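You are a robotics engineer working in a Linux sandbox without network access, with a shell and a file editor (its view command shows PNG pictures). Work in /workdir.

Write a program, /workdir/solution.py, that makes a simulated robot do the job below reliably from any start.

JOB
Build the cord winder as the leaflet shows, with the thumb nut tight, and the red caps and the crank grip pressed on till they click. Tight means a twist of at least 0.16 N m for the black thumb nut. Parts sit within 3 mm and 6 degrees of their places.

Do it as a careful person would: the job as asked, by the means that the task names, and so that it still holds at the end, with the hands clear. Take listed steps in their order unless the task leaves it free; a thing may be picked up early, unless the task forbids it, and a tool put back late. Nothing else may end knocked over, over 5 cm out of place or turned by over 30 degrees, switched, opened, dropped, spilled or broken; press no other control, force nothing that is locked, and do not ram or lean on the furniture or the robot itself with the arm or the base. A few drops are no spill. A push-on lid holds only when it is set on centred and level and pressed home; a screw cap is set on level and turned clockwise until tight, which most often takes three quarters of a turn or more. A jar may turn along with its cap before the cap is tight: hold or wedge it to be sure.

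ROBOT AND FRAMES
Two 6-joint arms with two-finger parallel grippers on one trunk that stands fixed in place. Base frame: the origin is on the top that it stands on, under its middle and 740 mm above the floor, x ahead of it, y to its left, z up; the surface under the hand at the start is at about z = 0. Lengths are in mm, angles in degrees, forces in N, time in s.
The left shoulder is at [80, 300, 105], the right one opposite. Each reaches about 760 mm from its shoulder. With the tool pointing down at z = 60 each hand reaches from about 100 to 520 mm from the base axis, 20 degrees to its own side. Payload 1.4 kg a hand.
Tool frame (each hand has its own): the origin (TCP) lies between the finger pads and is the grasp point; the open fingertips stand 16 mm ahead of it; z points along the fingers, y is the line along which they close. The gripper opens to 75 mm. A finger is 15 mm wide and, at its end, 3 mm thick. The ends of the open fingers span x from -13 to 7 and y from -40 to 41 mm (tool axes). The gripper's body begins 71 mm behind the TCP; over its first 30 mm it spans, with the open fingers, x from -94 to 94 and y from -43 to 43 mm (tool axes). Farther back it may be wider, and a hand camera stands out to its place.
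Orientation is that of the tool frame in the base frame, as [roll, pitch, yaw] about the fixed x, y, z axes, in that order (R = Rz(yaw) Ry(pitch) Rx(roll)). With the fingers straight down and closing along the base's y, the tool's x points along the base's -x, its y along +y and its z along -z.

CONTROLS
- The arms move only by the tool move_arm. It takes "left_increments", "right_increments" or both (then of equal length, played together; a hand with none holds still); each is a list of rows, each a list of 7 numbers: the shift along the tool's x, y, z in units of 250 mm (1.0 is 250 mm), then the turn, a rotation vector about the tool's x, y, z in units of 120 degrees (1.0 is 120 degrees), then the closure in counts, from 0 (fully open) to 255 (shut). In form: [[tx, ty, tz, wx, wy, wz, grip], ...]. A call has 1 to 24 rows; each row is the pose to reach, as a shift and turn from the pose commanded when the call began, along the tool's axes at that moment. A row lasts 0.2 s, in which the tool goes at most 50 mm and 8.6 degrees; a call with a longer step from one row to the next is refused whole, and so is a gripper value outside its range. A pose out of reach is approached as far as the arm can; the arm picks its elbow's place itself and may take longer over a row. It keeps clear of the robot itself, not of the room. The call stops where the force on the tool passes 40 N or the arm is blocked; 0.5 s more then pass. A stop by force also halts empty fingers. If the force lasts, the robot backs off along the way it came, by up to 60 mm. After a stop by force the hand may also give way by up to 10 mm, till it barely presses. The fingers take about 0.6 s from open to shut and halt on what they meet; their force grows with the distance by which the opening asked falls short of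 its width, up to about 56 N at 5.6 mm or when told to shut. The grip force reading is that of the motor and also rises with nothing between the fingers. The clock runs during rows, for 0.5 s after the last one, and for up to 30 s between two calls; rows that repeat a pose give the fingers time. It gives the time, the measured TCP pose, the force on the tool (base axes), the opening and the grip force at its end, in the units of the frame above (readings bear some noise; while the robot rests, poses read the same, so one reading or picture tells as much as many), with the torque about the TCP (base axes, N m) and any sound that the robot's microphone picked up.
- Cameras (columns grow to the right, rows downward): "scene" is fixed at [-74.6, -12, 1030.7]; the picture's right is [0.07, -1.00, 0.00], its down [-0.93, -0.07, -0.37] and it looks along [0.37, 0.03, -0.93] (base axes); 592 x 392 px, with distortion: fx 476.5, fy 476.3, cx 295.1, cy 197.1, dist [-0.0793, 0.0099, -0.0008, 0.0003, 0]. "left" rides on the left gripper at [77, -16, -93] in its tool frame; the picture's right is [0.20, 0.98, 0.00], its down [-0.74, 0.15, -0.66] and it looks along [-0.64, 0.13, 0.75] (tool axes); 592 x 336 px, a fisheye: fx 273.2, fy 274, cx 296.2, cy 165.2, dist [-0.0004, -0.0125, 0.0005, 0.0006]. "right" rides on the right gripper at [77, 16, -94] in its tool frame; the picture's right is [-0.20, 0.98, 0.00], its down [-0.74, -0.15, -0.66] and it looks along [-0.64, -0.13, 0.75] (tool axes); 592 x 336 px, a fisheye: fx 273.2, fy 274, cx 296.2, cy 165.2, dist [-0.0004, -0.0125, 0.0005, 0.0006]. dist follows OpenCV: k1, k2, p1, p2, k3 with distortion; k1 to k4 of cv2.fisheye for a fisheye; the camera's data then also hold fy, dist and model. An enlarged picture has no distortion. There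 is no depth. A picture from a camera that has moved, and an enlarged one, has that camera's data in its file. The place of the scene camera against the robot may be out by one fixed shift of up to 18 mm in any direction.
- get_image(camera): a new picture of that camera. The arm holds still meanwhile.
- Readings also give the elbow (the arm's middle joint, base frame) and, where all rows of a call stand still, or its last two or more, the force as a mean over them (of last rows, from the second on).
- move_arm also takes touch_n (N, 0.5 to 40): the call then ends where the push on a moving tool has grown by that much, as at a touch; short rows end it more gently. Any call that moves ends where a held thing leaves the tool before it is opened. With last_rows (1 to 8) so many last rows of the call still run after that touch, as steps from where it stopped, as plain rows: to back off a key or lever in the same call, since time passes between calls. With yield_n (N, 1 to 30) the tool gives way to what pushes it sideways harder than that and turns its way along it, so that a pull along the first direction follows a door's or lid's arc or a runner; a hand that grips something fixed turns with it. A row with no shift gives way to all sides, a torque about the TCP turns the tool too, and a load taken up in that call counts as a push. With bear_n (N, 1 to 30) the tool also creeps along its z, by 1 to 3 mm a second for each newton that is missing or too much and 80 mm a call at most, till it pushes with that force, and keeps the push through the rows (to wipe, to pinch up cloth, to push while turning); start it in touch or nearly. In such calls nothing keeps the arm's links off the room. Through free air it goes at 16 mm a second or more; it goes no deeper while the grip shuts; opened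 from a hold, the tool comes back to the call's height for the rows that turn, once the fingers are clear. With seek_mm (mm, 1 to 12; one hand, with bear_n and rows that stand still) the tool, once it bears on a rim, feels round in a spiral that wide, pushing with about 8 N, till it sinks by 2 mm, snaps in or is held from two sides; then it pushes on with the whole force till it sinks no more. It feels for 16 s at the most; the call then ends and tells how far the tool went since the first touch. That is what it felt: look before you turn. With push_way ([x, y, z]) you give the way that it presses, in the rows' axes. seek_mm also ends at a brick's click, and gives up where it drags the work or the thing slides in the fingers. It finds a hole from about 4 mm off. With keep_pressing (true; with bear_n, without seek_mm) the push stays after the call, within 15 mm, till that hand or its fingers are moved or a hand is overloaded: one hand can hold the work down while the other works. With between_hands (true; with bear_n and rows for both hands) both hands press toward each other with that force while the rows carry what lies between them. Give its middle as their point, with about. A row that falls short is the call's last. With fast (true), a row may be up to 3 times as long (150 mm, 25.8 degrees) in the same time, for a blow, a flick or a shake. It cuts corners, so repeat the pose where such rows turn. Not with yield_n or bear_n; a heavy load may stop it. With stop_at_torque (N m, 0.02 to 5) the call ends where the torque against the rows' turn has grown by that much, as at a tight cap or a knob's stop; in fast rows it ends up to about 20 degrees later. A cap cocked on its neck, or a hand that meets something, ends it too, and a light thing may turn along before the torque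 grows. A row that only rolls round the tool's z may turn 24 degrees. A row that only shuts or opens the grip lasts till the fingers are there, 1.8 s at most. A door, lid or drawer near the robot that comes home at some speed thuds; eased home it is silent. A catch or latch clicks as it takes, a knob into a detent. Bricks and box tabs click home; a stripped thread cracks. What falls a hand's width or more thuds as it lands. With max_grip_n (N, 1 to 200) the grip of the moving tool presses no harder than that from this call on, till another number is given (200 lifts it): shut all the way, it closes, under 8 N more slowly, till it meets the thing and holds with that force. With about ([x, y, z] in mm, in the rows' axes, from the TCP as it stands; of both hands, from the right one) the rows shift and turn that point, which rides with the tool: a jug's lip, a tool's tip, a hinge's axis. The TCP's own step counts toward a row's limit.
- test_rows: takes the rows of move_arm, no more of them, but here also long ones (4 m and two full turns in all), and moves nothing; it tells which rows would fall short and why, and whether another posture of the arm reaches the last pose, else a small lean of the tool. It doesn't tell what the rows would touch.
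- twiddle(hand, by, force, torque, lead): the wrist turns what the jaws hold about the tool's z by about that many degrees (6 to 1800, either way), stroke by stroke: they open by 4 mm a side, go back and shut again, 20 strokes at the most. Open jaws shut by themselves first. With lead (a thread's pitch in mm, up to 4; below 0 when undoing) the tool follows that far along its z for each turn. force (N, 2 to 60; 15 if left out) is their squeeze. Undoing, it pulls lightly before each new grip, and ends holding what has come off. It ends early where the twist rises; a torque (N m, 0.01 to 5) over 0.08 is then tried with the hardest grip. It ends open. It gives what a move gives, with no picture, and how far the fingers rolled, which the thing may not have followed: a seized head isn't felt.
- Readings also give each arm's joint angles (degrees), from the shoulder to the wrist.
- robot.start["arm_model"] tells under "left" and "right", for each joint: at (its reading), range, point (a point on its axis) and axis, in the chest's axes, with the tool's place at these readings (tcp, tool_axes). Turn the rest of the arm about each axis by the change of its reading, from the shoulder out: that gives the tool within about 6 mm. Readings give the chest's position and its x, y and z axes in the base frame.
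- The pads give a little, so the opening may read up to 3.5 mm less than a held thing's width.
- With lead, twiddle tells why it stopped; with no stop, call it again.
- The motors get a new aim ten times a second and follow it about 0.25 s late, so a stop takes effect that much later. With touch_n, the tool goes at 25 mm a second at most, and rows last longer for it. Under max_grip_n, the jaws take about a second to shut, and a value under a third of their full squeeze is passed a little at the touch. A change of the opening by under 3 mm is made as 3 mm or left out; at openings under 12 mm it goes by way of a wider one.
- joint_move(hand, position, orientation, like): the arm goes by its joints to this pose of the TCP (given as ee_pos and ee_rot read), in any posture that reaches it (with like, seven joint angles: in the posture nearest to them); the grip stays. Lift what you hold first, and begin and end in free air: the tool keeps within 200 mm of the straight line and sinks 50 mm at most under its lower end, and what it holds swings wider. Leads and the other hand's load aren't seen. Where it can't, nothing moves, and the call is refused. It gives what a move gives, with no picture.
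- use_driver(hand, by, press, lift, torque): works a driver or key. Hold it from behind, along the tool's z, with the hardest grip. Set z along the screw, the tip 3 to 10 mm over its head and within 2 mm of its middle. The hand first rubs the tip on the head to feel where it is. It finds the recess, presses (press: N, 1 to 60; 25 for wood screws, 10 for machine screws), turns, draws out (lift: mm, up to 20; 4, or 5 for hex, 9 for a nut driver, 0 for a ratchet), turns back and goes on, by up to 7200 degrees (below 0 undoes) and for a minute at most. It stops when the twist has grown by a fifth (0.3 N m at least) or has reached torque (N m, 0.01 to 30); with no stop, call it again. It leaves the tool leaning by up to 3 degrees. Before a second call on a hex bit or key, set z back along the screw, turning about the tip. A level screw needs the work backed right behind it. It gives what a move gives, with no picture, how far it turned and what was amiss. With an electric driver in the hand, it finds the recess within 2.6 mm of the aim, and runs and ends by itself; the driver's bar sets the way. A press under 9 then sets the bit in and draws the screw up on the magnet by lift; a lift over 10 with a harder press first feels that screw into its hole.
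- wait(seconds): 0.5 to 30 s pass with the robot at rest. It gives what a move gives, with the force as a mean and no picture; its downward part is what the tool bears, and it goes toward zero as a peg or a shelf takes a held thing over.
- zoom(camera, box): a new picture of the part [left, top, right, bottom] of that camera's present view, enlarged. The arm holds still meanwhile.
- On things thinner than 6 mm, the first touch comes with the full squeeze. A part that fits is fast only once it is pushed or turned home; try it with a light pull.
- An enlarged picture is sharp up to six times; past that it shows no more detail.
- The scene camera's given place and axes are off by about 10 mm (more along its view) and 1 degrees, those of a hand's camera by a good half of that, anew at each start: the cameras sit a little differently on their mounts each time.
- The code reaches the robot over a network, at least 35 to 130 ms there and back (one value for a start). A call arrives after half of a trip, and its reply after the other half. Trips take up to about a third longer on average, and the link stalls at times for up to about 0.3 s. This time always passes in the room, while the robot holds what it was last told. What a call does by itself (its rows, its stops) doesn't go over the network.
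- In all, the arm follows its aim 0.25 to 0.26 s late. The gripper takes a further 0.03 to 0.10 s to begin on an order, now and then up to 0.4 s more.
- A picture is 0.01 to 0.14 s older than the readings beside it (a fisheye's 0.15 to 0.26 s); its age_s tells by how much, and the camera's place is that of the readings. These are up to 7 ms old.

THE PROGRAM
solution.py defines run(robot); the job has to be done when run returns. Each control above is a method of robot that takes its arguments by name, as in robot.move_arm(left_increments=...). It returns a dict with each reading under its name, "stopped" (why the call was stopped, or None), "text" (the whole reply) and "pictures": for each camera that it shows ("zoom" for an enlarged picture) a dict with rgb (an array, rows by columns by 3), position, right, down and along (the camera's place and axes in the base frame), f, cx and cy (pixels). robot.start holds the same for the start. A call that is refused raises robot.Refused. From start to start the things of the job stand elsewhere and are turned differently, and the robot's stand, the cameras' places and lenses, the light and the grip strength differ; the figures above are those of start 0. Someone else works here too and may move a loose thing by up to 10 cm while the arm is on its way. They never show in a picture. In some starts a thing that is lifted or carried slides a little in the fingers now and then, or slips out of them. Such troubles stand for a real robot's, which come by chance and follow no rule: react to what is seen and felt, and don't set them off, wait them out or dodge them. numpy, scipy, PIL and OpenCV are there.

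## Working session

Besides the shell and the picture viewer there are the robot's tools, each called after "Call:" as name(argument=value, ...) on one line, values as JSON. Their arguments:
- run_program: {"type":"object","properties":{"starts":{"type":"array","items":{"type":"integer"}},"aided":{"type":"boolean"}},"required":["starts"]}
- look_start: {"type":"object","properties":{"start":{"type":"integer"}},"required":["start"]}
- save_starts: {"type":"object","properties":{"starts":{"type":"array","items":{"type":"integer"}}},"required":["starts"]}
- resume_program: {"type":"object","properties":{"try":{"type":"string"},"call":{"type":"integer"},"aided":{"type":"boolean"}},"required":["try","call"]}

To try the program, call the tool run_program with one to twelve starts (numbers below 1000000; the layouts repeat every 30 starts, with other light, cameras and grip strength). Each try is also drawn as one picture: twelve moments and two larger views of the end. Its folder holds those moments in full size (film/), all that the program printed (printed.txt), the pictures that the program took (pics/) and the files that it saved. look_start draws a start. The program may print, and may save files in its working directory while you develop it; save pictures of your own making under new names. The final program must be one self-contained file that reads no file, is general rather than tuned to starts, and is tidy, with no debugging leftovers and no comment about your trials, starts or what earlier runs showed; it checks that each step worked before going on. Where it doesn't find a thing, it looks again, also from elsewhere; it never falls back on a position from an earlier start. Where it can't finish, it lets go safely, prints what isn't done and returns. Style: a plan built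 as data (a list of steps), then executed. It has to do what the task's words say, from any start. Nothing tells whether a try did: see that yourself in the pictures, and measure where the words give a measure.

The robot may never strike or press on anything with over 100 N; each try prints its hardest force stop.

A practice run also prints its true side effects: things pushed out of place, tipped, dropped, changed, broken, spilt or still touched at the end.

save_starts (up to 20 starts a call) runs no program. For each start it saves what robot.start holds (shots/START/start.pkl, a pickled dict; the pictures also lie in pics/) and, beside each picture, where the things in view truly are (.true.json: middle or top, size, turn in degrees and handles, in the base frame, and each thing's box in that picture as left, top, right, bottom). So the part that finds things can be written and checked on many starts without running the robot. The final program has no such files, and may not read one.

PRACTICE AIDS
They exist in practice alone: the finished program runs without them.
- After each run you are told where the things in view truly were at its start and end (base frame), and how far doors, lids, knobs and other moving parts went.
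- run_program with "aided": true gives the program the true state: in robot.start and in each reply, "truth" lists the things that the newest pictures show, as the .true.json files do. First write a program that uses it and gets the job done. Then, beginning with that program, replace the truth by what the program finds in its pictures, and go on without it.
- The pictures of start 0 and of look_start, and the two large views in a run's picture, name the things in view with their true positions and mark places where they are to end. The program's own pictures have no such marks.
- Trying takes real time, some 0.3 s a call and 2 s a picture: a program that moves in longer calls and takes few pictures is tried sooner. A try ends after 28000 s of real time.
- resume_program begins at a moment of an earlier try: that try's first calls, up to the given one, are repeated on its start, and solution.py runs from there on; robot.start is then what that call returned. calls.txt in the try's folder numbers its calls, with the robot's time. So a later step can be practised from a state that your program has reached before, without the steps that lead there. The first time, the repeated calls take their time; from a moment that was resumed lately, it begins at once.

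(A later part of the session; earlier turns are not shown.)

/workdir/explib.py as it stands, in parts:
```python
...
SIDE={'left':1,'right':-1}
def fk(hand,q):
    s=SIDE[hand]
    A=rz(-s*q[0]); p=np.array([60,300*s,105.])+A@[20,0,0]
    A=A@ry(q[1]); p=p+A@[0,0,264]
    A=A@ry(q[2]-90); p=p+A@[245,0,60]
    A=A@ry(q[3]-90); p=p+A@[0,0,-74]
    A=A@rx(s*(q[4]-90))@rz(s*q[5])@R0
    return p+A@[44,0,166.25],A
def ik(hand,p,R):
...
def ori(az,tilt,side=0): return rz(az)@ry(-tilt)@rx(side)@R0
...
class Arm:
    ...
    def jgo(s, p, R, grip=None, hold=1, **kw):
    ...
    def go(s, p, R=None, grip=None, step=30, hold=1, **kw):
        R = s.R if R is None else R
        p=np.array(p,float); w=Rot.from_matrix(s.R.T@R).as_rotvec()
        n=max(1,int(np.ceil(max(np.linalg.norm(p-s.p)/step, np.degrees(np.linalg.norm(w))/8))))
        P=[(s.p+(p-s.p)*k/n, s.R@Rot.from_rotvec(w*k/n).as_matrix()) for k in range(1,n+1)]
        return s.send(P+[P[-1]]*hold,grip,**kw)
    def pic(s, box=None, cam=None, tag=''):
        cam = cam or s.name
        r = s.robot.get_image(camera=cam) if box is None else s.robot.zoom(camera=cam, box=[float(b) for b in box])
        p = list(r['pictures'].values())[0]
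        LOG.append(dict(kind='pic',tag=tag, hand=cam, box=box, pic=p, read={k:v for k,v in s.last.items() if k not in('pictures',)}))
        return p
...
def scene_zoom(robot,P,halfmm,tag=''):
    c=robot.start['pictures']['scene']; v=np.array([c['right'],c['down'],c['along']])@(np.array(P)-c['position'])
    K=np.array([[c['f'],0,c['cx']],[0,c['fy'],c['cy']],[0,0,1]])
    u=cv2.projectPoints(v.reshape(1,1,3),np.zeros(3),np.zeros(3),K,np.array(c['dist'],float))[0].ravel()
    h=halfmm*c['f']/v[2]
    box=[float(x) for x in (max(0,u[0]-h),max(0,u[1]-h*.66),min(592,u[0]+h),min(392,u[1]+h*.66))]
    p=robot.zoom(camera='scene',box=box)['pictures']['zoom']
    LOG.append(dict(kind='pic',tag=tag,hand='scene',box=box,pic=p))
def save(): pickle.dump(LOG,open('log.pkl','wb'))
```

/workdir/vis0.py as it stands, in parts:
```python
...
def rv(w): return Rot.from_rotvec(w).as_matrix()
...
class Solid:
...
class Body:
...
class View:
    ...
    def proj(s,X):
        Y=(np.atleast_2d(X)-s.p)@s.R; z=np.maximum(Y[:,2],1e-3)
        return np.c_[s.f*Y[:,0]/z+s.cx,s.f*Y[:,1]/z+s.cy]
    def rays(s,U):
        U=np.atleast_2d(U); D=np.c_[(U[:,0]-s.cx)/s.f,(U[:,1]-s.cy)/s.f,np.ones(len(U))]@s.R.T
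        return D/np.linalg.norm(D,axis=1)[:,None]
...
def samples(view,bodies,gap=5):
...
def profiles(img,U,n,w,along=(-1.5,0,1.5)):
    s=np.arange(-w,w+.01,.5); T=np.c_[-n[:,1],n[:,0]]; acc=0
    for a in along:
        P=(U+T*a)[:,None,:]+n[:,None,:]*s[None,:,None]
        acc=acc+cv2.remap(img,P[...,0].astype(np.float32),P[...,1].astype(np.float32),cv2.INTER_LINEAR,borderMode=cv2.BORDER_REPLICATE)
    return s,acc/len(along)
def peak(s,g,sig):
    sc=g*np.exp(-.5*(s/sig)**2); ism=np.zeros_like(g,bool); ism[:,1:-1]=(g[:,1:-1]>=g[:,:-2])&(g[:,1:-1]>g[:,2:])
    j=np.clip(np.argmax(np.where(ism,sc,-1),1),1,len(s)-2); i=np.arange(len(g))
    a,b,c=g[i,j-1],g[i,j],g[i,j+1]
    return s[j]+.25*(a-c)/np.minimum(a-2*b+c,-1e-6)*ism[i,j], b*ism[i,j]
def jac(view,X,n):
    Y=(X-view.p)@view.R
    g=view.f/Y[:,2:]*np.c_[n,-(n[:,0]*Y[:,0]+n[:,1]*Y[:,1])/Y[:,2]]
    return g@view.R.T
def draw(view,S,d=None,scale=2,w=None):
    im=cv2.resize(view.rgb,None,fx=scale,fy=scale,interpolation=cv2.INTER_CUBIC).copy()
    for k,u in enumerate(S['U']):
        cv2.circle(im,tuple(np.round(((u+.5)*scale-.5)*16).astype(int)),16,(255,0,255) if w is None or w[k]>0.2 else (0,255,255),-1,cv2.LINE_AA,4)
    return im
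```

View /workdir/tmp/a.png

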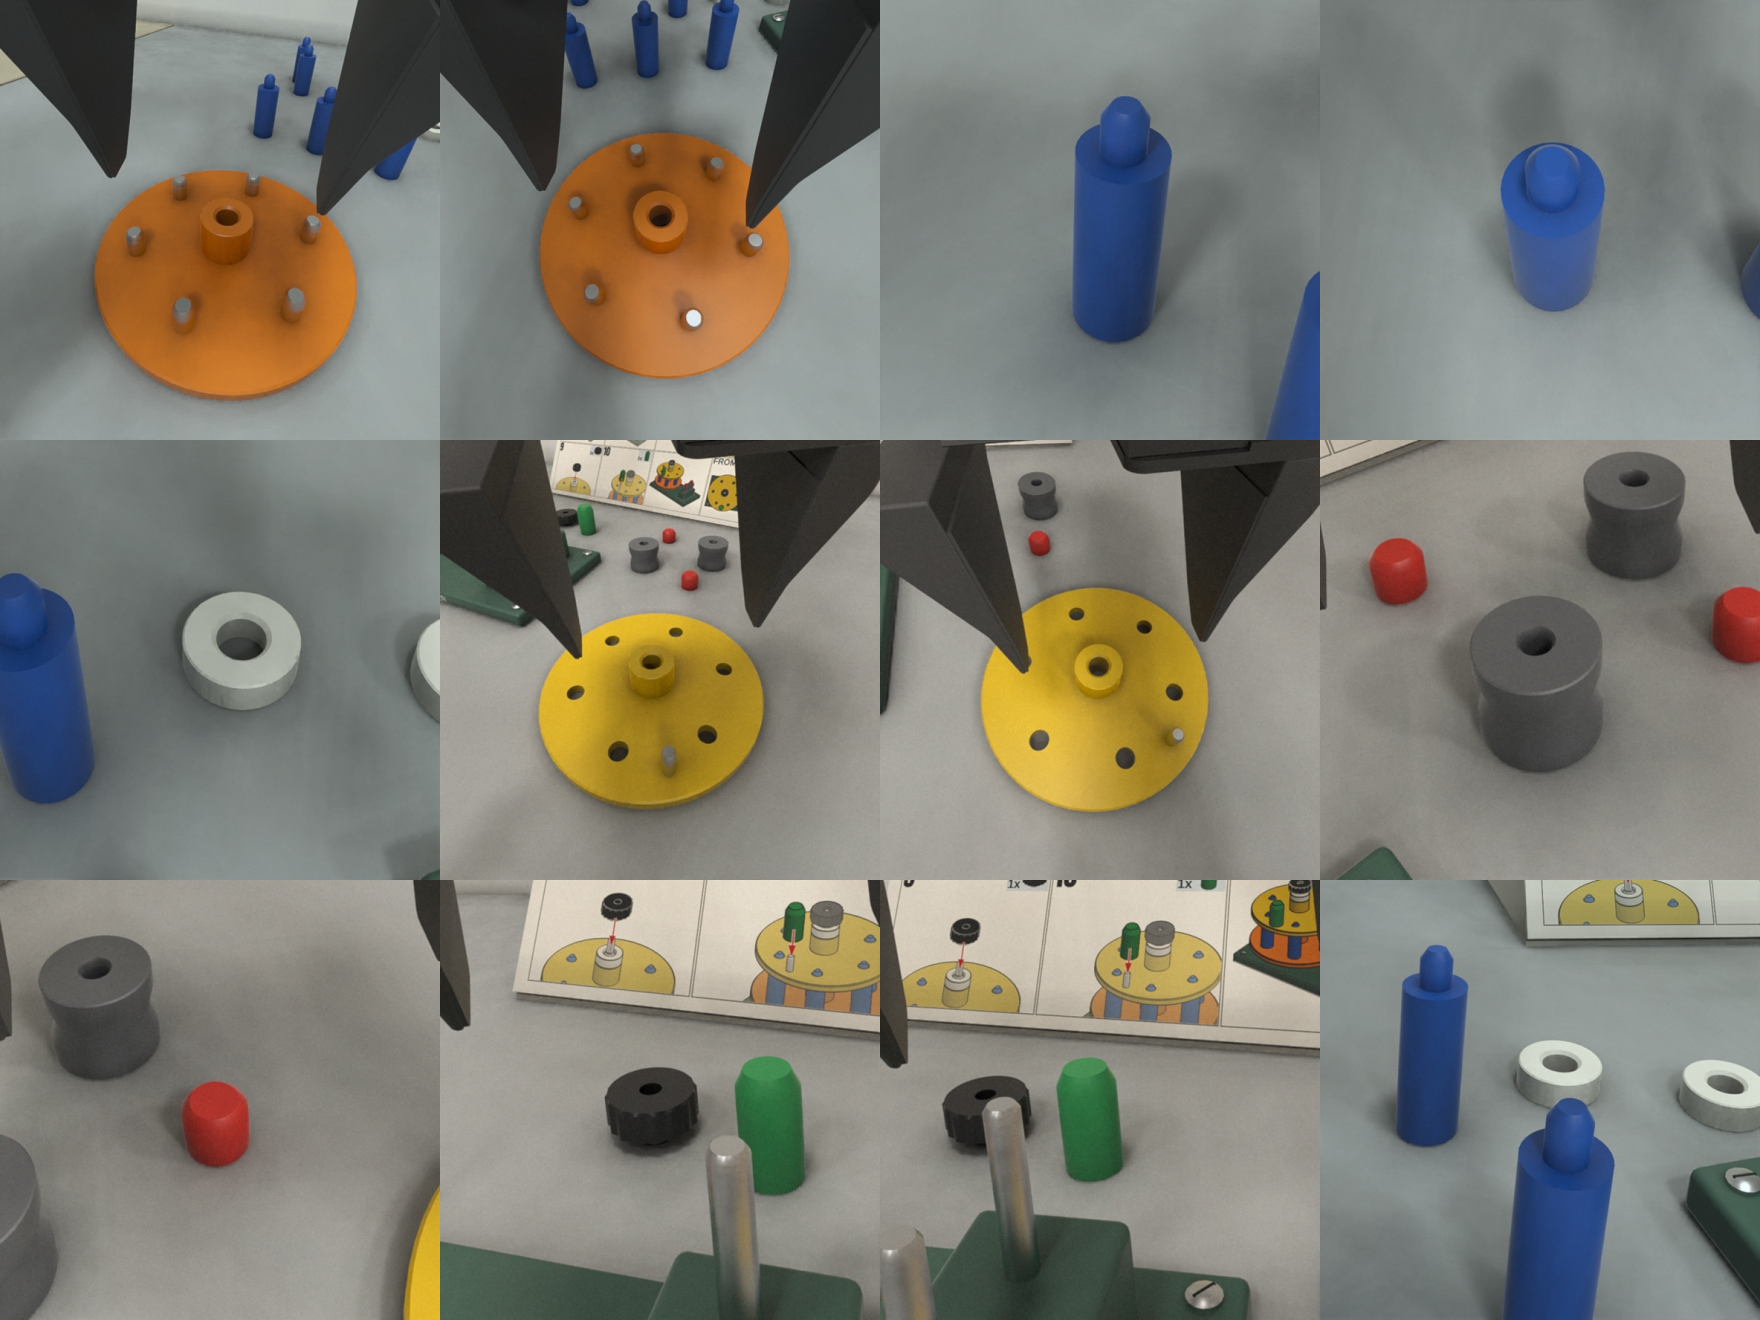

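```bash
cd /workdir; cat > fing0.py <<'EOF'
from vis0 import *
def R_of(r): return Rot.from_euler('xyz',r,degrees=True).as_matrix()
L=[e for e in pickle.load(open('runs/005_start7/log.pkl','rb')) if e['kind']=='pic']
V=[];W=[]
for e in L[:3]:
    v=View(e['pic']); r=e['read']; tp,tR=np.array(r['left_ee_pos']),R_of(r['left_ee_rot'])
    v.p=tR.T@(v.p-tp)+[-12,4,13]; v.R=tR.T@v.R; V.append(v); W.append(r['left_width'])
print(W)
def tri(s,obs):
    A=np.zeros((3,3)); b=np.zeros(3)
    for k,u in obs.items():
        d=V[k].rays([u])[0]; o=V[k].p-[0,s*W[k]/2,0]; M=np.eye(3)-np.outer(d,d); A+=M; b+=M@o
    return np.linalg.solve(A,b)
for n,s,o in (('tip',-1,{0:(150,122),1:(226,136),2:(300,149)}),('kink',-1,{0:(80,186),1:(183,204),2:(274,218)}),('padback',-1,{0:(66,533),1:(151,535)}),('padfront',-1,{1:(141,412),2:(292,426)}),('rootin',-1,{1:(114,480),2:(282,490)}),
 ('tip',1,{0:(441,174),1:(375,163),2:(306,150)}),('backtip',1,{0:(421,206),1:(359,195)}),('kink',1,{1:(421,238),2:(337,228)}),('upkink',1,{1:(555,407),2:(446,403)}),('padfront',1,{0:(576,452),1:(458,441),2:(328,429)}),('backlow',1,{0:(404,470),1:(334,480)})):
    print(n,s,tri(s,o))
EOF
python3 fing0.py
cat explib.py > solution.py; cat >> solution.py <<'EOF'
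import sys
def run(robot):
    sys.stdout, old = open('out.txt','w'), sys.stdout
    try: body(robot)
    finally: save(); sys.stdout.close(); sys.stdout=old
def body(robot):
    L,R=Arm(robot,'left'),Arm(robot,'right')
    for A in (L,R):
        s=SIDE[A.name]
        A.jgo([300,s*380,150],ori(s*25,0))
        for g in (0,128,255,0):
            A.go(A.p,grip=g,hold=4); A.pic([150,70,440,336],tag='fing')
    sc=robot.start['pictures']['scene']['position']
    if abs(sc[1]-721)<30:
        p=np.array([300,330,120.])
        for az,t,g in ((41,5,0),(41,5,255),(-49,16,0),(-49,16,255),(-5,10,128)):
            Rt=ori(az,t); L.jgo(p,Rt,grip=g,hold=4); scene_zoom(robot,p-Rt@[20,0,80],175,'hand')
            if g==0: scene_zoom(robot,p-Rt@[20,0,25],90,'hand'); scene_zoom(robot,p-Rt@[40,0,170],240,'hand')
        L.jgo([300,380,150],ori(25,0),grip=0)
    for A in (L,R):
        s=SIDE[A.name]
        for p,az,t in (([240,s*190,165],-s*25,0),([260,s*130,175],0,10),([330,s*230,160],-s*55,5),([250,s*290,150],0,0)):
            A.jgo(p,ori(az,t),grip=255); A.pic(tag='survey'); A.pic([130,0,466,336],tag='surveyz')
        A.jgo([300,s*380,150],ori(s*25,0))
EOF
```

```text
[75.1, 37.1, 0.0]
tip -1 [ 7.54 -0.16 11.7 ]
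kink -1 [  8.68  -5.55 -16.77]
padback -1 [-62.15  -3.05 -55.78]
padfront -1 [ 11.33  -2.03 -57.83]
rootin -1 [ 10.66  -3.   -64.78]
tip 1 [ 6.85  1.74 12.37]
backtip 1 [-6.06  1.57 13.93]
kink 1 [  8.22   7.64 -16.31]
upkink 1 [  8.24  22.11 -50.98]
padfront 1 [  8.16   3.62 -56.78]
backlow 1 [-48.15   1.25 -44.13]
```

Call:
run_program(starts=[7,1,2,3,4,5])

```text
start 7: the program ran to its end; ended at 55 s after 59 calls; force stops 0; side effects: none; picture: runs/006_start7/film.png
truly, at the start (base frame, mm): orange disc middle [230.0, 218.0, 16.0], turned -119.0 degrees; yellow disc middle [254.0, -323.0, 14.0], turned -57.0 degrees; white ring middle [463.0, 82.0, 5.0], turned -100.0 degrees; white ring middle [438.0, 28.0, 5.0], turned -69.0 degrees; blue peg middle [382.0, 240.0, 31.0], turned -80.0 degrees; blue peg middle [377.0, 185.0, 31.0], turned -121.0 degrees; blue peg middle [366.0, 125.0, 31.0], turned -86.0 degrees; blue peg middle [550.0, 237.0, 31.0], turned -79.0 degrees; blue peg middle [508.0, 226.0, 31.0], turned -86.0 degrees; blue peg middle [450.0, 133.0, 31.0], turned -91.0 degrees; grey roller middle [406.0, -243.0, 15.0], turned -126.0 degrees; grey roller middle [438.0, -314.0, 15.0], turned -113.0 degrees; black thumb nut middle [480.0, -76.0, 9.0], turned -100.0 degrees; green crank grip middle [464.0, -126.0, 20.0], turned -90.0 degrees; red cap middle [480.0, -244.0, 8.0], turned -58.0 degrees; red cap middle [385.0, -305.0, 8.0], turned -105.0 degrees
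truly, at the end (base frame, mm): orange disc middle [230.0, 218.0, 16.0], turned -119.0 degrees; yellow disc middle [254.0, -323.0, 14.0], turned -57.0 degrees; white ring middle [463.0, 82.0, 5.0], turned -100.0 degrees; white ring middle [438.0, 28.0, 5.0], turned -69.0 degrees; blue peg middle [382.0, 240.0, 31.0], turned -80.0 degrees; blue peg middle [377.0, 185.0, 31.0], turned -121.0 degrees; blue peg middle [366.0, 125.0, 31.0], turned -86.0 degrees; blue peg middle [550.0, 237.0, 31.0], turned -79.0 degrees; blue peg middle [508.0, 226.0, 31.0], turned -86.0 degrees; blue peg middle [450.0, 133.0, 31.0], turned -91.0 degrees; grey roller middle [406.0, -243.0, 15.0], turned -126.0 degrees; grey roller middle [438.0, -314.0, 15.0], turned -113.0 degrees; black thumb nut middle [480.0, -76.0, 9.0], turned -100.0 degrees; green crank grip middle [464.0, -126.0, 20.0], turned -90.0 degrees; red cap middle [480.0, -244.0, 8.0], turned -58.0 degrees; red cap middle [385.0, -305.0, 8.0], turned -105.0 degrees

start 1: the program ran to its end; ended at 39 s after 44 calls; force stops 0; side effects: none; picture: runs/006_start1/film.png
truly, at the start (base frame, mm): orange disc middle [265.0, 194.0, 16.0], turned -121.0 degrees; yellow disc middle [295.0, -356.0, 14.0], turned -118.0 degrees; white ring middle [453.0, 38.0, 5.0], turned -93.0 degrees; white ring middle [487.0, -32.0, 5.0], turned -94.0 degrees; blue peg middle [434.0, 299.0, 31.0], turned -120.0 degrees; blue peg middle [445.0, 181.0, 31.0], turned -87.0 degrees; blue peg middle [451.0, 97.0, 31.0], turned -126.0 degrees; blue peg middle [408.0, 223.0, 31.0], turned -111.0 degrees; blue peg middle [402.0, 137.0, 31.0], turned -61.0 degrees; blue peg middle [498.0, 124.0, 31.0], turned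 -111.0 degrees; grey roller middle [466.0, -229.0, 15.0], turned -112.0 degrees; grey roller middle [466.0, -291.0, 15.0], turned -100.0 degrees; black thumb nut middle [452.0, -87.0, 9.0], turned -75.0 degrees; green crank grip middle [426.0, -172.0, 20.0], turned -86.0 degrees; red cap middle [466.0, -176.0, 8.0], turned -117.0 degrees; red cap middle [525.0, -324.0, 8.0], turned -124.0 degrees
truly, at the end (base frame, mm): orange disc middle [265.0, 194.0, 16.0], turned -121.0 degrees; yellow disc middle [295.0, -356.0, 14.0], turned -118.0 degrees; white ring middle [453.0, 38.0, 5.0], turned -93.0 degrees; white ring middle [487.0, -32.0, 5.0], turned -94.0 degrees; blue peg middle [434.0, 299.0, 31.0], turned -120.0 degrees; blue peg middle [445.0, 181.0, 31.0], turned -87.0 degrees; blue peg middle [451.0, 97.0, 31.0], turned -126.0 degrees; blue peg middle [408.0, 223.0, 31.0], turned -111.0 degrees; blue peg middle [402.0, 137.0, 31.0], turned -61.0 degrees; blue peg middle [498.0, 124.0, 31.0], turned -111.0 degrees; grey roller middle [466.0, -229.0, 15.0], turned -112.0 degrees; grey roller middle [466.0, -291.0, 15.0], turned -100.0 degrees; black thumb nut middle [452.0, -87.0, 9.0], turned -75.0 degrees; green crank grip middle [426.0, -172.0, 20.0], turned -86.0 degrees; red cap middle [466.0, -176.0, 8.0], turned -117.0 degrees; red cap middle [525.0, -324.0, 8.0], turned -124.0 degrees

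start 2: the program ran to its end; ended at 38 s after 44 calls; force stops 0; side effects: none; picture: runs/006_start2/film.png
truly, at the start (base frame, mm): orange disc middle [251.0, 225.0, 16.0], turned -124.0 degrees; yellow disc middle [229.0, -284.0, 14.0], turned -117.0 degrees; white ring middle [498.0, 31.0, 5.0], turned -93.0 degrees; white ring middle [443.0, 12.0, 5.0], turned -56.0 degrees; blue peg middle [388.0, 246.0, 31.0], turned -112.0 degrees; blue peg middle [402.0, 109.0, 31.0], turned -86.0 degrees; blue peg middle [518.0, 84.0, 31.0], turned -78.0 degrees; blue peg middle [455.0, 307.0, 31.0], turned -102.0 degrees; blue peg middle [466.0, 238.0, 31.0], turned -52.0 degrees; blue peg middle [404.0, 160.0, 31.0], turned -93.0 degrees; grey roller middle [382.0, -270.0, 15.0], turned -54.0 degrees; grey roller middle [400.0, -378.0, 15.0], turned -78.0 degrees; black thumb nut middle [438.0, -112.0, 9.0], turned -90.0 degrees; green crank grip middle [522.0, -39.0, 20.0], turned -66.0 degrees; red cap middle [579.0, -236.0, 8.0], turned -103.0 degrees; red cap middle [457.0, -293.0, 8.0], turned -78.0 degrees
truly, at the end (base frame, mm): orange disc middle [251.0, 225.0, 16.0], turned -124.0 degrees; yellow disc middle [229.0, -284.0, 14.0], turned -117.0 degrees; white ring middle [498.0, 31.0, 5.0], turned -93.0 degrees; white ring middle [443.0, 12.0, 5.0], turned -56.0 degrees; blue peg middle [388.0, 246.0, 31.0], turned -112.0 degrees; blue peg middle [402.0, 109.0, 31.0], turned -86.0 degrees; blue peg middle [518.0, 84.0, 31.0], turned -78.0 degrees; blue peg middle [455.0, 307.0, 31.0], turned -102.0 degrees; blue peg middle [466.0, 238.0, 31.0], turned -52.0 degrees; blue peg middle [404.0, 160.0, 31.0], turned -93.0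 degrees; grey roller middle [382.0, -270.0, 15.0], turned -54.0 degrees; grey roller middle [400.0, -378.0, 15.0], turned -78.0 degrees; black thumb nut middle [438.0, -112.0, 9.0], turned -90.0 degrees; green crank grip middle [522.0, -39.0, 20.0], turned -66.0 degrees; red cap middle [579.0, -236.0, 8.0], turned -103.0 degrees; red cap middle [457.0, -293.0, 8.0], turned -78.0 degrees

start 3: the program ran to its end; ended at 40 s after 44 calls; force stops 0; side effects: none; picture: runs/006_start3/film.png
truly, at the start (base frame, mm): orange disc middle [305.0, 232.0, 16.0], turned -71.0 degrees; yellow disc middle [264.0, -313.0, 14.0], turned -104.0 degrees; white ring middle [505.0, 41.0, 5.0], turned -77.0 degrees; white ring middle [459.0, -36.0, 5.0], turned -69.0 degrees; blue peg middle [445.0, 257.0, 31.0], turned -69.0 degrees; blue peg middle [464.0, 182.0, 31.0], turned -79.0 degrees; blue peg middle [353.0, 108.0, 31.0], turned -89.0 degrees; blue peg middle [435.0, 315.0, 31.0], turned -118.0 degrees; blue peg middle [449.0, 140.0, 31.0], turned -120.0 degrees; blue peg middle [490.0, 143.0, 31.0], turned -79.0 degrees; grey roller middle [404.0, -234.0, 15.0], turned -107.0 degrees; grey roller middle [574.0, -259.0, 15.0], turned -58.0 degrees; black thumb nut middle [489.0, -100.0, 9.0], turned -56.0 degrees; green crank grip middle [506.0, -31.0, 20.0], turned -94.0 degrees; red cap middle [451.0, -171.0, 8.0], turned -114.0 degrees; red cap middle [519.0, -336.0, 8.0], turned -86.0 degrees
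truly, at the end (base frame, mm): orange disc middle [305.0, 232.0, 16.0], turned -71.0 degrees; yellow disc middle [264.0, -313.0, 14.0], turned -104.0 degrees; white ring middle [505.0, 41.0, 5.0], turned -77.0 degrees; white ring middle [459.0, -36.0, 5.0], turned -69.0 degrees; blue peg middle [445.0, 257.0, 31.0], turned -69.0 degrees; blue peg middle [464.0, 182.0, 31.0], turned -79.0 degrees; blue peg middle [353.0, 108.0, 31.0], turned -89.0 degrees; blue peg middle [449.0, 140.0, 31.0], turned -120.0 degrees; blue peg middle [490.0, 143.0, 31.0], turned -79.0 degrees; grey roller middle [404.0, -234.0, 15.0], turned -107.0 degrees; grey roller middle [574.0, -259.0, 15.0], turned -58.0 degrees; black thumb nut middle [489.0, -100.0, 9.0], turned -56.0 degrees; green crank grip middle [506.0, -31.0, 20.0], turned -94.0 degrees; red cap middle [451.0, -171.0, 8.0], turned -114.0 degrees; red cap middle [519.0, -336.0, 8.0], turned -86.0 degrees

start 4: the program ran to its end; ended at 40 s after 44 calls; force stops 0; side effects: none; picture: runs/006_start4/film.png
truly, at the start (base frame, mm): orange disc middle [197.0, 175.0, 16.0], turned -97.0 degrees; yellow disc middle [294.0, -293.0, 14.0], turned -108.0 degrees; white ring middle [449.0, 38.0, 5.0], turned -81.0 degrees; white ring middle [488.0, -32.0, 5.0], turned -126.0 degrees; blue peg middle [365.0, 146.0, 31.0], turned -65.0 degrees; blue peg middle [418.0, 227.0, 31.0], turned -90.0 degrees; blue peg middle [404.0, 117.0, 31.0], turned -87.0 degrees; blue peg middle [520.0, 272.0, 31.0], turned -85.0 degrees; blue peg middle [511.0, 232.0, 31.0], turned -124.0 degrees; blue peg middle [473.0, 156.0, 31.0], turned -58.0 degrees; grey roller middle [523.0, -128.0, 15.0], turned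 -54.0 degrees; grey roller middle [464.0, -265.0, 15.0], turned -77.0 degrees; black thumb nut middle [461.0, -102.0, 9.0], turned -66.0 degrees; green crank grip middle [466.0, -184.0, 20.0], turned -95.0 degrees; red cap middle [550.0, -269.0, 8.0], turned -96.0 degrees; red cap middle [555.0, -231.0, 8.0], turned -104.0 degrees
truly, at the end (base frame, mm): orange disc middle [197.0, 175.0, 16.0], turned -97.0 degrees; yellow disc middle [294.0, -293.0, 14.0], turned -108.0 degrees; white ring middle [449.0, 38.0, 5.0], turned -81.0 degrees; white ring middle [488.0, -32.0, 5.0], turned -126.0 degrees; blue peg middle [365.0, 146.0, 31.0], turned -65.0 degrees; blue peg middle [418.0, 227.0, 31.0], turned -90.0 degrees; blue peg middle [404.0, 117.0, 31.0], turned -87.0 degrees; blue peg middle [520.0, 272.0, 31.0], turned -85.0 degrees; blue peg middle [511.0, 232.0, 31.0], turned -124.0 degrees; blue peg middle [473.0, 156.0, 31.0], turned -58.0 degrees; grey roller middle [523.0, -128.0, 15.0], turned -54.0 degrees; grey roller middle [464.0, -265.0, 15.0], turned -77.0 degrees; black thumb nut middle [461.0, -102.0, 9.0], turned -66.0 degrees; green crank grip middle [466.0, -184.0, 20.0], turned -95.0 degrees; red cap middle [550.0, -269.0, 8.0], turned -96.0 degrees; red cap middle [555.0, -231.0, 8.0], turned -104.0 degrees

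start 5: the program ran to its end; ended at 42 s after 44 calls; force stops 0; side effects: none; picture: runs/006_start5/film.png
truly, at the start (base frame, mm): orange disc middle [197.0, 149.0, 16.0], turned -118.0 degrees; yellow disc middle [225.0, -338.0, 14.0], turned -115.0 degrees; white ring middle [441.0, 75.0, 5.0], turned -109.0 degrees; white ring middle [461.0, 21.0, 5.0], turned -77.0 degrees; blue peg middle [548.0, 200.0, 31.0], turned -104.0 degrees; blue peg middle [398.0, 163.0, 31.0], turned -69.0 degrees; blue peg middle [514.0, 26.0, 31.0], turned -83.0 degrees; blue peg middle [432.0, 270.0, 31.0], turned -63.0 degrees; blue peg middle [461.0, 163.0, 31.0], turned -78.0 degrees; blue peg middle [400.0, 212.0, 31.0], turned -118.0 degrees; grey roller middle [461.0, -226.0, 15.0], turned -90.0 degrees; grey roller middle [375.0, -350.0, 15.0], turned -103.0 degrees; black thumb nut middle [474.0, -84.0, 9.0], turned -111.0 degrees; green crank grip middle [395.0, -260.0, 20.0], turned -103.0 degrees; red cap middle [540.0, -247.0, 8.0], turned -120.0 degrees; red cap middle [425.0, -392.0, 8.0], turned -53.0 degrees
truly, at the end (base frame, mm): orange disc middle [197.0, 149.0, 16.0], turned -118.0 degrees; yellow disc middle [225.0, -338.0, 14.0], turned -115.0 degrees; white ring middle [441.0, 75.0, 5.0], turned -109.0 degrees; white ring middle [461.0, 21.0, 5.0], turned -77.0 degrees; blue peg middle [548.0, 200.0, 31.0], turned -104.0 degrees; blue peg middle [398.0, 163.0, 31.0], turned -69.0 degrees; blue peg middle [514.0, 26.0, 31.0], turned -83.0 degrees; blue peg middle [432.0, 270.0, 31.0], turned -63.0 degrees; blue peg middle [461.0, 163.0, 31.0], turned -78.0 degrees; blue peg middle [400.0, 212.0, 31.0], turned -118.0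 degrees; grey roller middle [461.0, -226.0, 15.0], turned -90.0 degrees; grey roller middle [375.0, -350.0, 15.0], turned -103.0 degrees; black thumb nut middle [474.0, -84.0, 9.0], turned -111.0 degrees; green crank grip middle [395.0, -260.0, 20.0], turned -103.0 degrees; red cap middle [540.0, -247.0, 8.0], turned -120.0 degrees; red cap middle [425.0, -392.0, 8.0], turned -53.0 degrees
```

```bash
cd /workdir; cat > fing1.py <<'EOF'
from vis0 import *
from PIL import Image
def R_of(r): return Rot.from_euler('xyz',r,degrees=True).as_matrix()
F=dict(xt=7.,xb=-7.,zt=16.,zb=16.,yt=2.6,ytb=2.6,zk=-13,xk=8.,yk=7.,xkb=-24,ykb=5.,zu=-47,xu=8.5,yu=22.,xub=-55,zub=-42,yi=2.5,zr=-62,xr=9.,yr=24.,xrb=-62,yib=2.0)
def fverts(g):
    yi=lambda z: g['yi']*(16-z)/70; yb=lambda z: g['yib']*(16-z)/70
    tip=[(g['xt'],0,g['zt']),(g['xt'],g['yt'],g['zt']),(g['xb'],0,g['zb']),(g['xb'],g['ytb'],g['zb'])]
    kink=[(g['xk'],yi(g['zk']),g['zk']),(g['xk'],g['yk'],g['zk']),(g['xkb'],yb(g['zk']),g['zk']),(g['xkb'],g['ykb'],g['zk'])]
    up=[(g['xu'],yi(g['zu']),g['zu']),(g['xu'],g['yu'],g['zu']),(g['xub'],yb(g['zub']),g['zub']),(g['xub'],8,g['zub'])]
    root=[(g['xr'],yi(g['zr']),g['zr']),(g['xr'],g['yr'],g['zr']),(g['xrb'],yb(g['zr']),g['zr']),(g['xrb'],g['yr']-4,g['zr'])]
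    return [np.array(v) for v in (tip+kink,kink+up,up+root)]
def fingers(g,w):
    return Body([Solid(v*[1,s,1]+[0,s*w/2,0],'dark') for s in(1,-1) for v in fverts(g)])
def darkness(v):
    l=np.log(v.img.max(2)+6); return l
groups=[]
for s in (7,1,2,3,4,5,0):
    L=[e for e in pickle.load(open(f'runs/{"006" if s else "005"}_start{s}/log.pkl','rb')) if e['kind']=='pic' and e['tag']=='fing']
    for h in('left','right'):
        vs=[]
        for e in [e for e in L if e['hand']==h][:3]:
            v=View(e['pic']); r=e['read']; tp,tR=np.array(r[h+'_ee_pos']),R_of(r[h+'_ee_rot'])
            v.p=tR.T@(v.p-tp); v.R=tR.T@v.R; v.w=r[h+'_width']; v.dk=darkness(v); vs.append(v)
        groups.append((s,h,vs,vs[0].p.copy(),vs[0].R.copy()))
keys=[k for k in F if k not in('zt',)]
def meas(v,S,w):
    s,P=profiles(v.dk if w>3 else v.img.mean(2)/80,S['U'],S['n'],w+1); g=P[:,2:]-P[:,:-2]
    d,a=peak(s[1:-1],g,w); return d,(a>.12)&(S['X'][:,2]>-56)&(S['cout']=='none')
g=dict(F)
for it,w in enumerate([50,40,30,20,14,10,8,6,6,5,4,4,3,3,3,2,2,2,2]):
    V0=fverts(g); dV=[[(a-b)/.01 for a,b in zip(fverts({**g,k:g[k]+.01}),V0)] for k in keys]
    H=np.eye(len(keys))*20.; bb=-20*np.array([g[k]-F[k] for k in keys])*.2; keep=[]
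    for s,h,vs,p0,R0_ in groups:
        Js=[];Gs=[];ds=[];ws=[]
        for v in vs:
            v.p,v.R=vs[0].p,vs[0].R
            S=samples(v,[fingers(g,v.w)],4); d,ok=meas(v,S,w)
            gr=jac(v,S['X'],S['n']); Jg=np.zeros((len(d),len(keys)))
            for si in np.unique(S['solid']):
                m=S['solid']==si; e=S['e'][m]; t=S['t'][m][:,None]; sg=[1,1 if si<3 else -1,1]
                for k in range(len(keys)): Jg[m,k]=np.sum(gr[m]*sg*(dV[k][si%3][e[:,0]]*(1-t)+dV[k][si%3][e[:,1]]*t),1)
            wt=ok*np.clip(1-(d/w)**2,0,1)**2; v.S,v.wt,v.d=S,wt,d
            Js.append(-np.c_[gr,np.cross(S['X']-v.p,gr)]);Gs.append(Jg);ds.append(d);ws.append(wt/(w*w/4))
        Jc,Jg,d,wt=np.vstack(Js),np.vstack(Gs),np.concatenate(ds),np.concatenate(ws)
        Pr=np.diag([1/6**2]*3+[1/.006**2]*3)*30; dev=np.r_[vs[0].p-p0,Rot.from_matrix(vs[0].R@R0_.T).as_rotvec()]
        A=np.linalg.inv(Jc.T@(Jc*wt[:,None])+Pr); C=Jc.T@(Jg*wt[:,None]); bc=Jc.T@(wt*d)-Pr@dev
        keep.append((A,C,bc)); H+=Jg.T@(Jg*wt[:,None])-C.T@A@C; bb+=Jg.T@(wt*d)-C.T@A@bc
    x=np.linalg.solve(H,bb)*(it>5)
    for k,dx in zip(keys,x): g[k]+=dx
    for (s,h,vs,p0,R0_),(A,C,bc) in zip(groups,keep):
        y=A@(bc-C@x); vs[0].p=vs[0].p+y[:3]; vs[0].R=rv(y[3:])@vs[0].R
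print({k:round(float(x),2) for k,x in g.items()})
for s,h,vs,p0,R0_ in groups:
    print(s,h,vs[0].p-p0,Rot.from_matrix(vs[0].R@R0_.T).as_rotvec(degrees=True),'cam frame',(vs[0].p-p0)@R0_,np.array([v.wt.mean() for v in vs]),np.median(np.abs(vs[0].d[vs[0].wt>0])).round(2))
Image.fromarray(np.hstack([draw(v,v.S,scale=1,w=v.wt) for v in groups[3][2]])).save('tmp/a.png')
EOF
python3 fing1.py
```

```text
{'xt': 7.19, 'xb': -5.5, 'zt': 16.0, 'zb': 15.57, 'yt': 2.96, 'ytb': 2.23, 'zk': -11.28, 'xk': 8.86, 'yk': 6.11, 'xkb': -29.12, 'ykb': 4.66, 'zu': -48.35, 'xu': 9.06, 'yu': 21.2, 'xub': -54.03, 'zub': -43.0, 'yi': 1.83, 'zr': -61.49, 'xr': 7.21, 'yr': 24.72, 'xrb': -62.06, 'yib': 2.54}
7 left [-10.98   3.11  15.47] [ 0.11 -0.08 -0.08] cam frame [ 0.84 -1.59 19.14] [0.5  0.34 0.16] 0.25
7 right [-1.54 -1.08 -4.19] [-0.06 -0.09 -0.13] cam frame [-0.74  4.05 -2.03] [0.43 0.33 0.11] 0.33
1 left [ 5.62  1.62 -3.72] [ 0.38 -0.05 -0.15] cam frame [ 2.72 -1.45 -6.21] [0.28 0.25 0.21] 0.74
1 right [-1.81 -0.34  1.4 ] [-0.58 -0.09  0.17] cam frame [0.04 0.47 2.27] [0.38 0.28 0.17] 0.62
2 left [-3.32 -2.98  3.96] [ 0.41 -0.03 -0.13] cam frame [-3.59 -0.61  4.72] [0.43 0.34 0.12] 0.34
2 right [-0.44  0.45  2.31] [-0.22  0.03 -0.02] cam frame [ 0.52 -1.26  1.96] [0.44 0.34 0.11] 0.32
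3 left [10.33  1.82 -9.97] [0.05 0.09 0.16] cam frame [  3.86  -0.82 -13.92] [0.43 0.32 0.14] 0.33
3 right [ 7.29 -0.11 -5.24] [-0.15  0.    0.04] cam frame [-1.58 -1.93 -8.63] [0.45 0.31 0.16] 0.3
4 left [-4.93  1.29  2.81] [-0.02  0.02  0.12] cam frame [0.26 2.   5.46] [0.46 0.3  0.14] 0.26
4 right [ 5.35 -1.74 -1.83] [-0.04 -0.07  0.09] cam frame [-2.8  -2.49 -4.58] [0.45 0.34 0.14] 0.33
5 left [ 3.44  7.04 -1.01] [-0.08  0.07 -0.04] cam frame [ 7.59 -0.8  -2.05] [0.46 0.3  0.14] 0.26
5 right [ 8.68 -1.13 -4.85] [ 0.2  -0.02 -0.15] cam frame [-2.89 -3.04 -9.09] [0.43 0.32 0.16] 0.32
0 left [-2.22 -4.51  4.38] [0.06 0.16 0.25] cam frame [-4.87 -1.92  4.12] [0.44 0.3  0.12] 0.36
0 right [-0.65 -2.76  6.07] [-0.09  0.03 -0.02] cam frame [-2.57 -3.08  5.37] [0.46 0.34 0.13] 0.22
```

View /workdir/tmp/a.png

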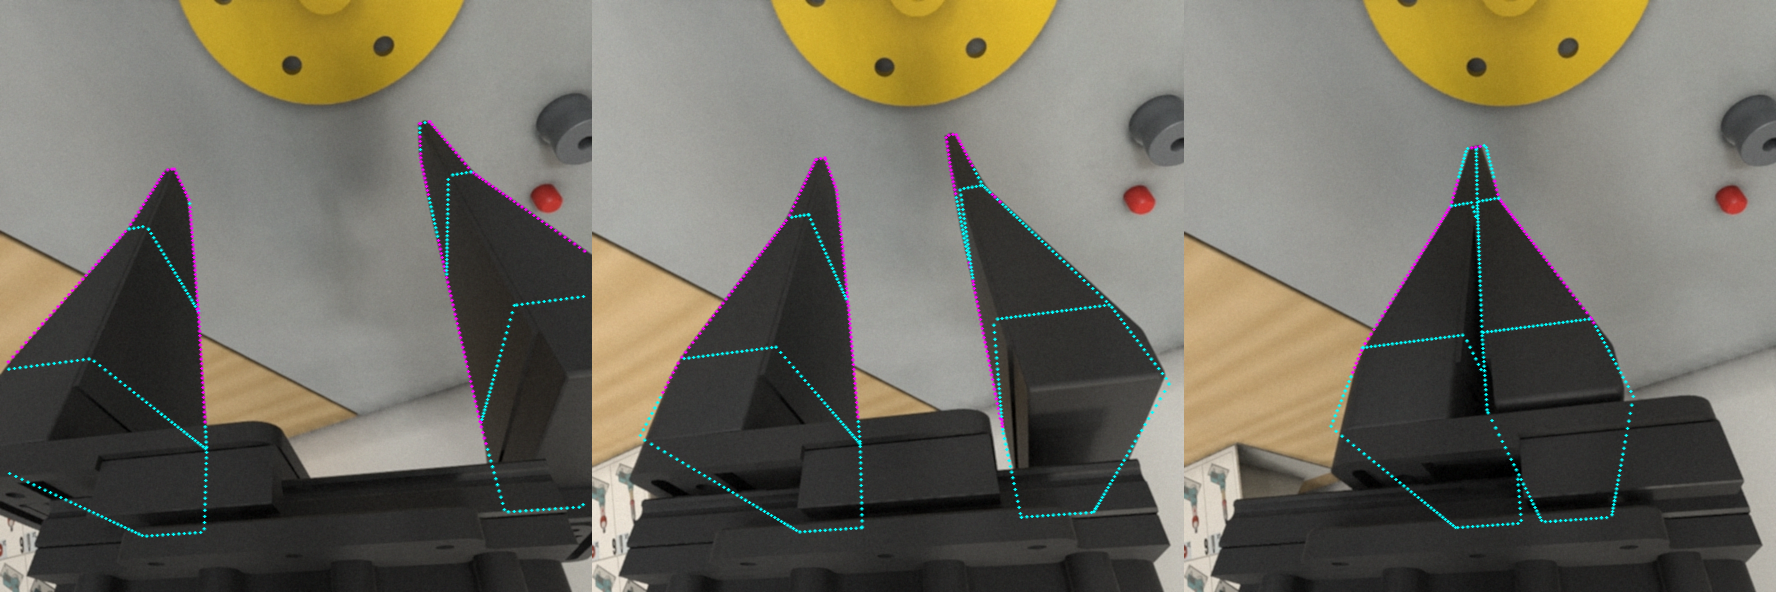

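```bash
cd /workdir; sed -i 's/\[1\/.006\*\*2\]\*3)\*30/[1\/.008**2]*3)*1/; s/\[:3\]:$/[:2]:/' fing1.py; python3 fing1.py | cut -c1-400; cat > hand0.py <<'EOF'
from vis0 import *
from PIL import Image
def R_of(r): return Rot.from_euler('xyz',r,degrees=True).as_matrix()
log=pickle.load(open('runs/006_start7/log.pkl','rb')); H=[]
for e in log:
    if e['kind']=='move': last=e['read']
    elif e['tag']=='hand': H.append((e,last))
ims=[]
for k in (0,3,4,6):
    e,r=H[k]; v=View(e['pic']); q=ik('left',np.array(r['left_ee_pos']),R_of(r['left_ee_rot']))
    p,R=fk('left',q+[0,.3,.25,.9,1.24,-1.2])
    im=cv2.resize((255*(v.rgb/255.)**.6).astype(np.uint8),None,fx=1.5,fy=1.5,interpolation=cv2.INTER_CUBIC)
    P=lambda X:tuple(np.round(v.proj(p+R@np.array(X,float))[0]*1.5).astype(int))
    for z in range(20,-181,-20):
        a,b=((-120,0,z),(120,0,z)) if k<4 else ((0,-100,z),(0,100,z))
        cv2.line(im,P(a),P(b),(255,255,0) if z%100==0 else (0,160,255),1)
    for x in range(-120,121,20):
        a,b=((x,0,20),(x,0,-180)) if k<4 else ((0,x,20),(0,x,-180))
        cv2.line(im,P(a),P(b),(255,255,0) if x%100==0 else (0,160,255),1)
    ims.append(im)
Image.fromarray(np.vstack([np.hstack(ims[:2]),np.hstack(ims[2:])])).save('tmp/a.png')
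EOF
python3 hand0.py
```

```text
{'xt': 7.77, 'xb': -4.85, 'zt': 16.0, 'zb': 15.23, 'yt': 3.01, 'ytb': 2.6, 'zk': -10.65, 'xk': 8.25, 'yk': 7.39, 'xkb': -28.26, 'ykb': 5.0, 'zu': -47.81, 'xu': 8.93, 'yu': 22.47, 'xub': -53.98, 'zub': -42.85, 'yi': 1.58, 'zr': -61.94, 'xr': 8.38, 'yr': 24.4, 'xrb': -61.97, 'yib': 2.95}
7 left [-9.83  2.56 15.68] [-0.11 -0.39 -0.18] cam frame [ 0.53 -2.66 18.48] [0.51 0.5 ] 0.21
7 right [ 0.27 -1.65 -3.56] [-0.08 -0.67 -0.46] cam frame [-1.66  2.39 -2.64] [0.47 0.42] 0.15
1 left [ 7.66  1.16 -4.65] [ 0.74 -0.44 -0.44] cam frame [ 2.69 -2.42 -8.27] [0.46 0.44] 0.17
1 right [-0.31 -0.03  1.29] [-0.71 -0.49  0.33] cam frame [ 0.04 -0.62  1.17] [0.48 0.44] 0.15
2 left [-1.6  -3.03  4.67] [ 0.39 -0.63 -0.08] cam frame [-3.29 -2.35  4.15] [0.48 0.45] 0.22
2 right [1.18 0.11 2.84] [-0.25 -0.42 -0.23] cam frame [-0.13 -2.75  1.37] [0.48 0.44] 0.19
3 left [ 11.86   2.07 -10.24] [ 0.01 -0.04  0.38] cam frame [  4.42  -1.74 -15.08] [0.46 0.43] 0.15
3 right [ 8.86  0.25 -5.22] [-0.04 -0.3   0.06] cam frame [-1.55 -3.15 -9.67] [0.47 0.43] 0.17
4 left [-3.71  1.16  2.87] [-0.19 -0.18  0.22] cam frame [0.38 1.04 4.71] [0.48 0.43] 0.17
4 right [ 7.13  0.03 -0.72] [ 0.45 -0.8   0.57] cam frame [-1.42 -4.8  -5.13] [0.49 0.45] 0.19
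5 left [ 4.75  6.26 -0.94] [-0.32 -0.13 -0.22] cam frame [ 7.09 -1.93 -2.94] [0.47 0.42] 0.17
5 right [10.5  -0.59 -4.32] [ 0.52 -0.53 -0.17] cam frame [-2.72 -4.8  -9.94] [0.47 0.44] 0.17
0 left [-0.88 -4.46  4.9 ] [-0.16 -0.08  0.49] cam frame [-4.55 -3.25  3.66] [0.48 0.42] 0.25
0 right [ 0.83 -2.79  6.45] [-0.03 -0.36 -0.13] cam frame [-2.9  -4.42  4.7 ] [0.48 0.46] 0.21
```

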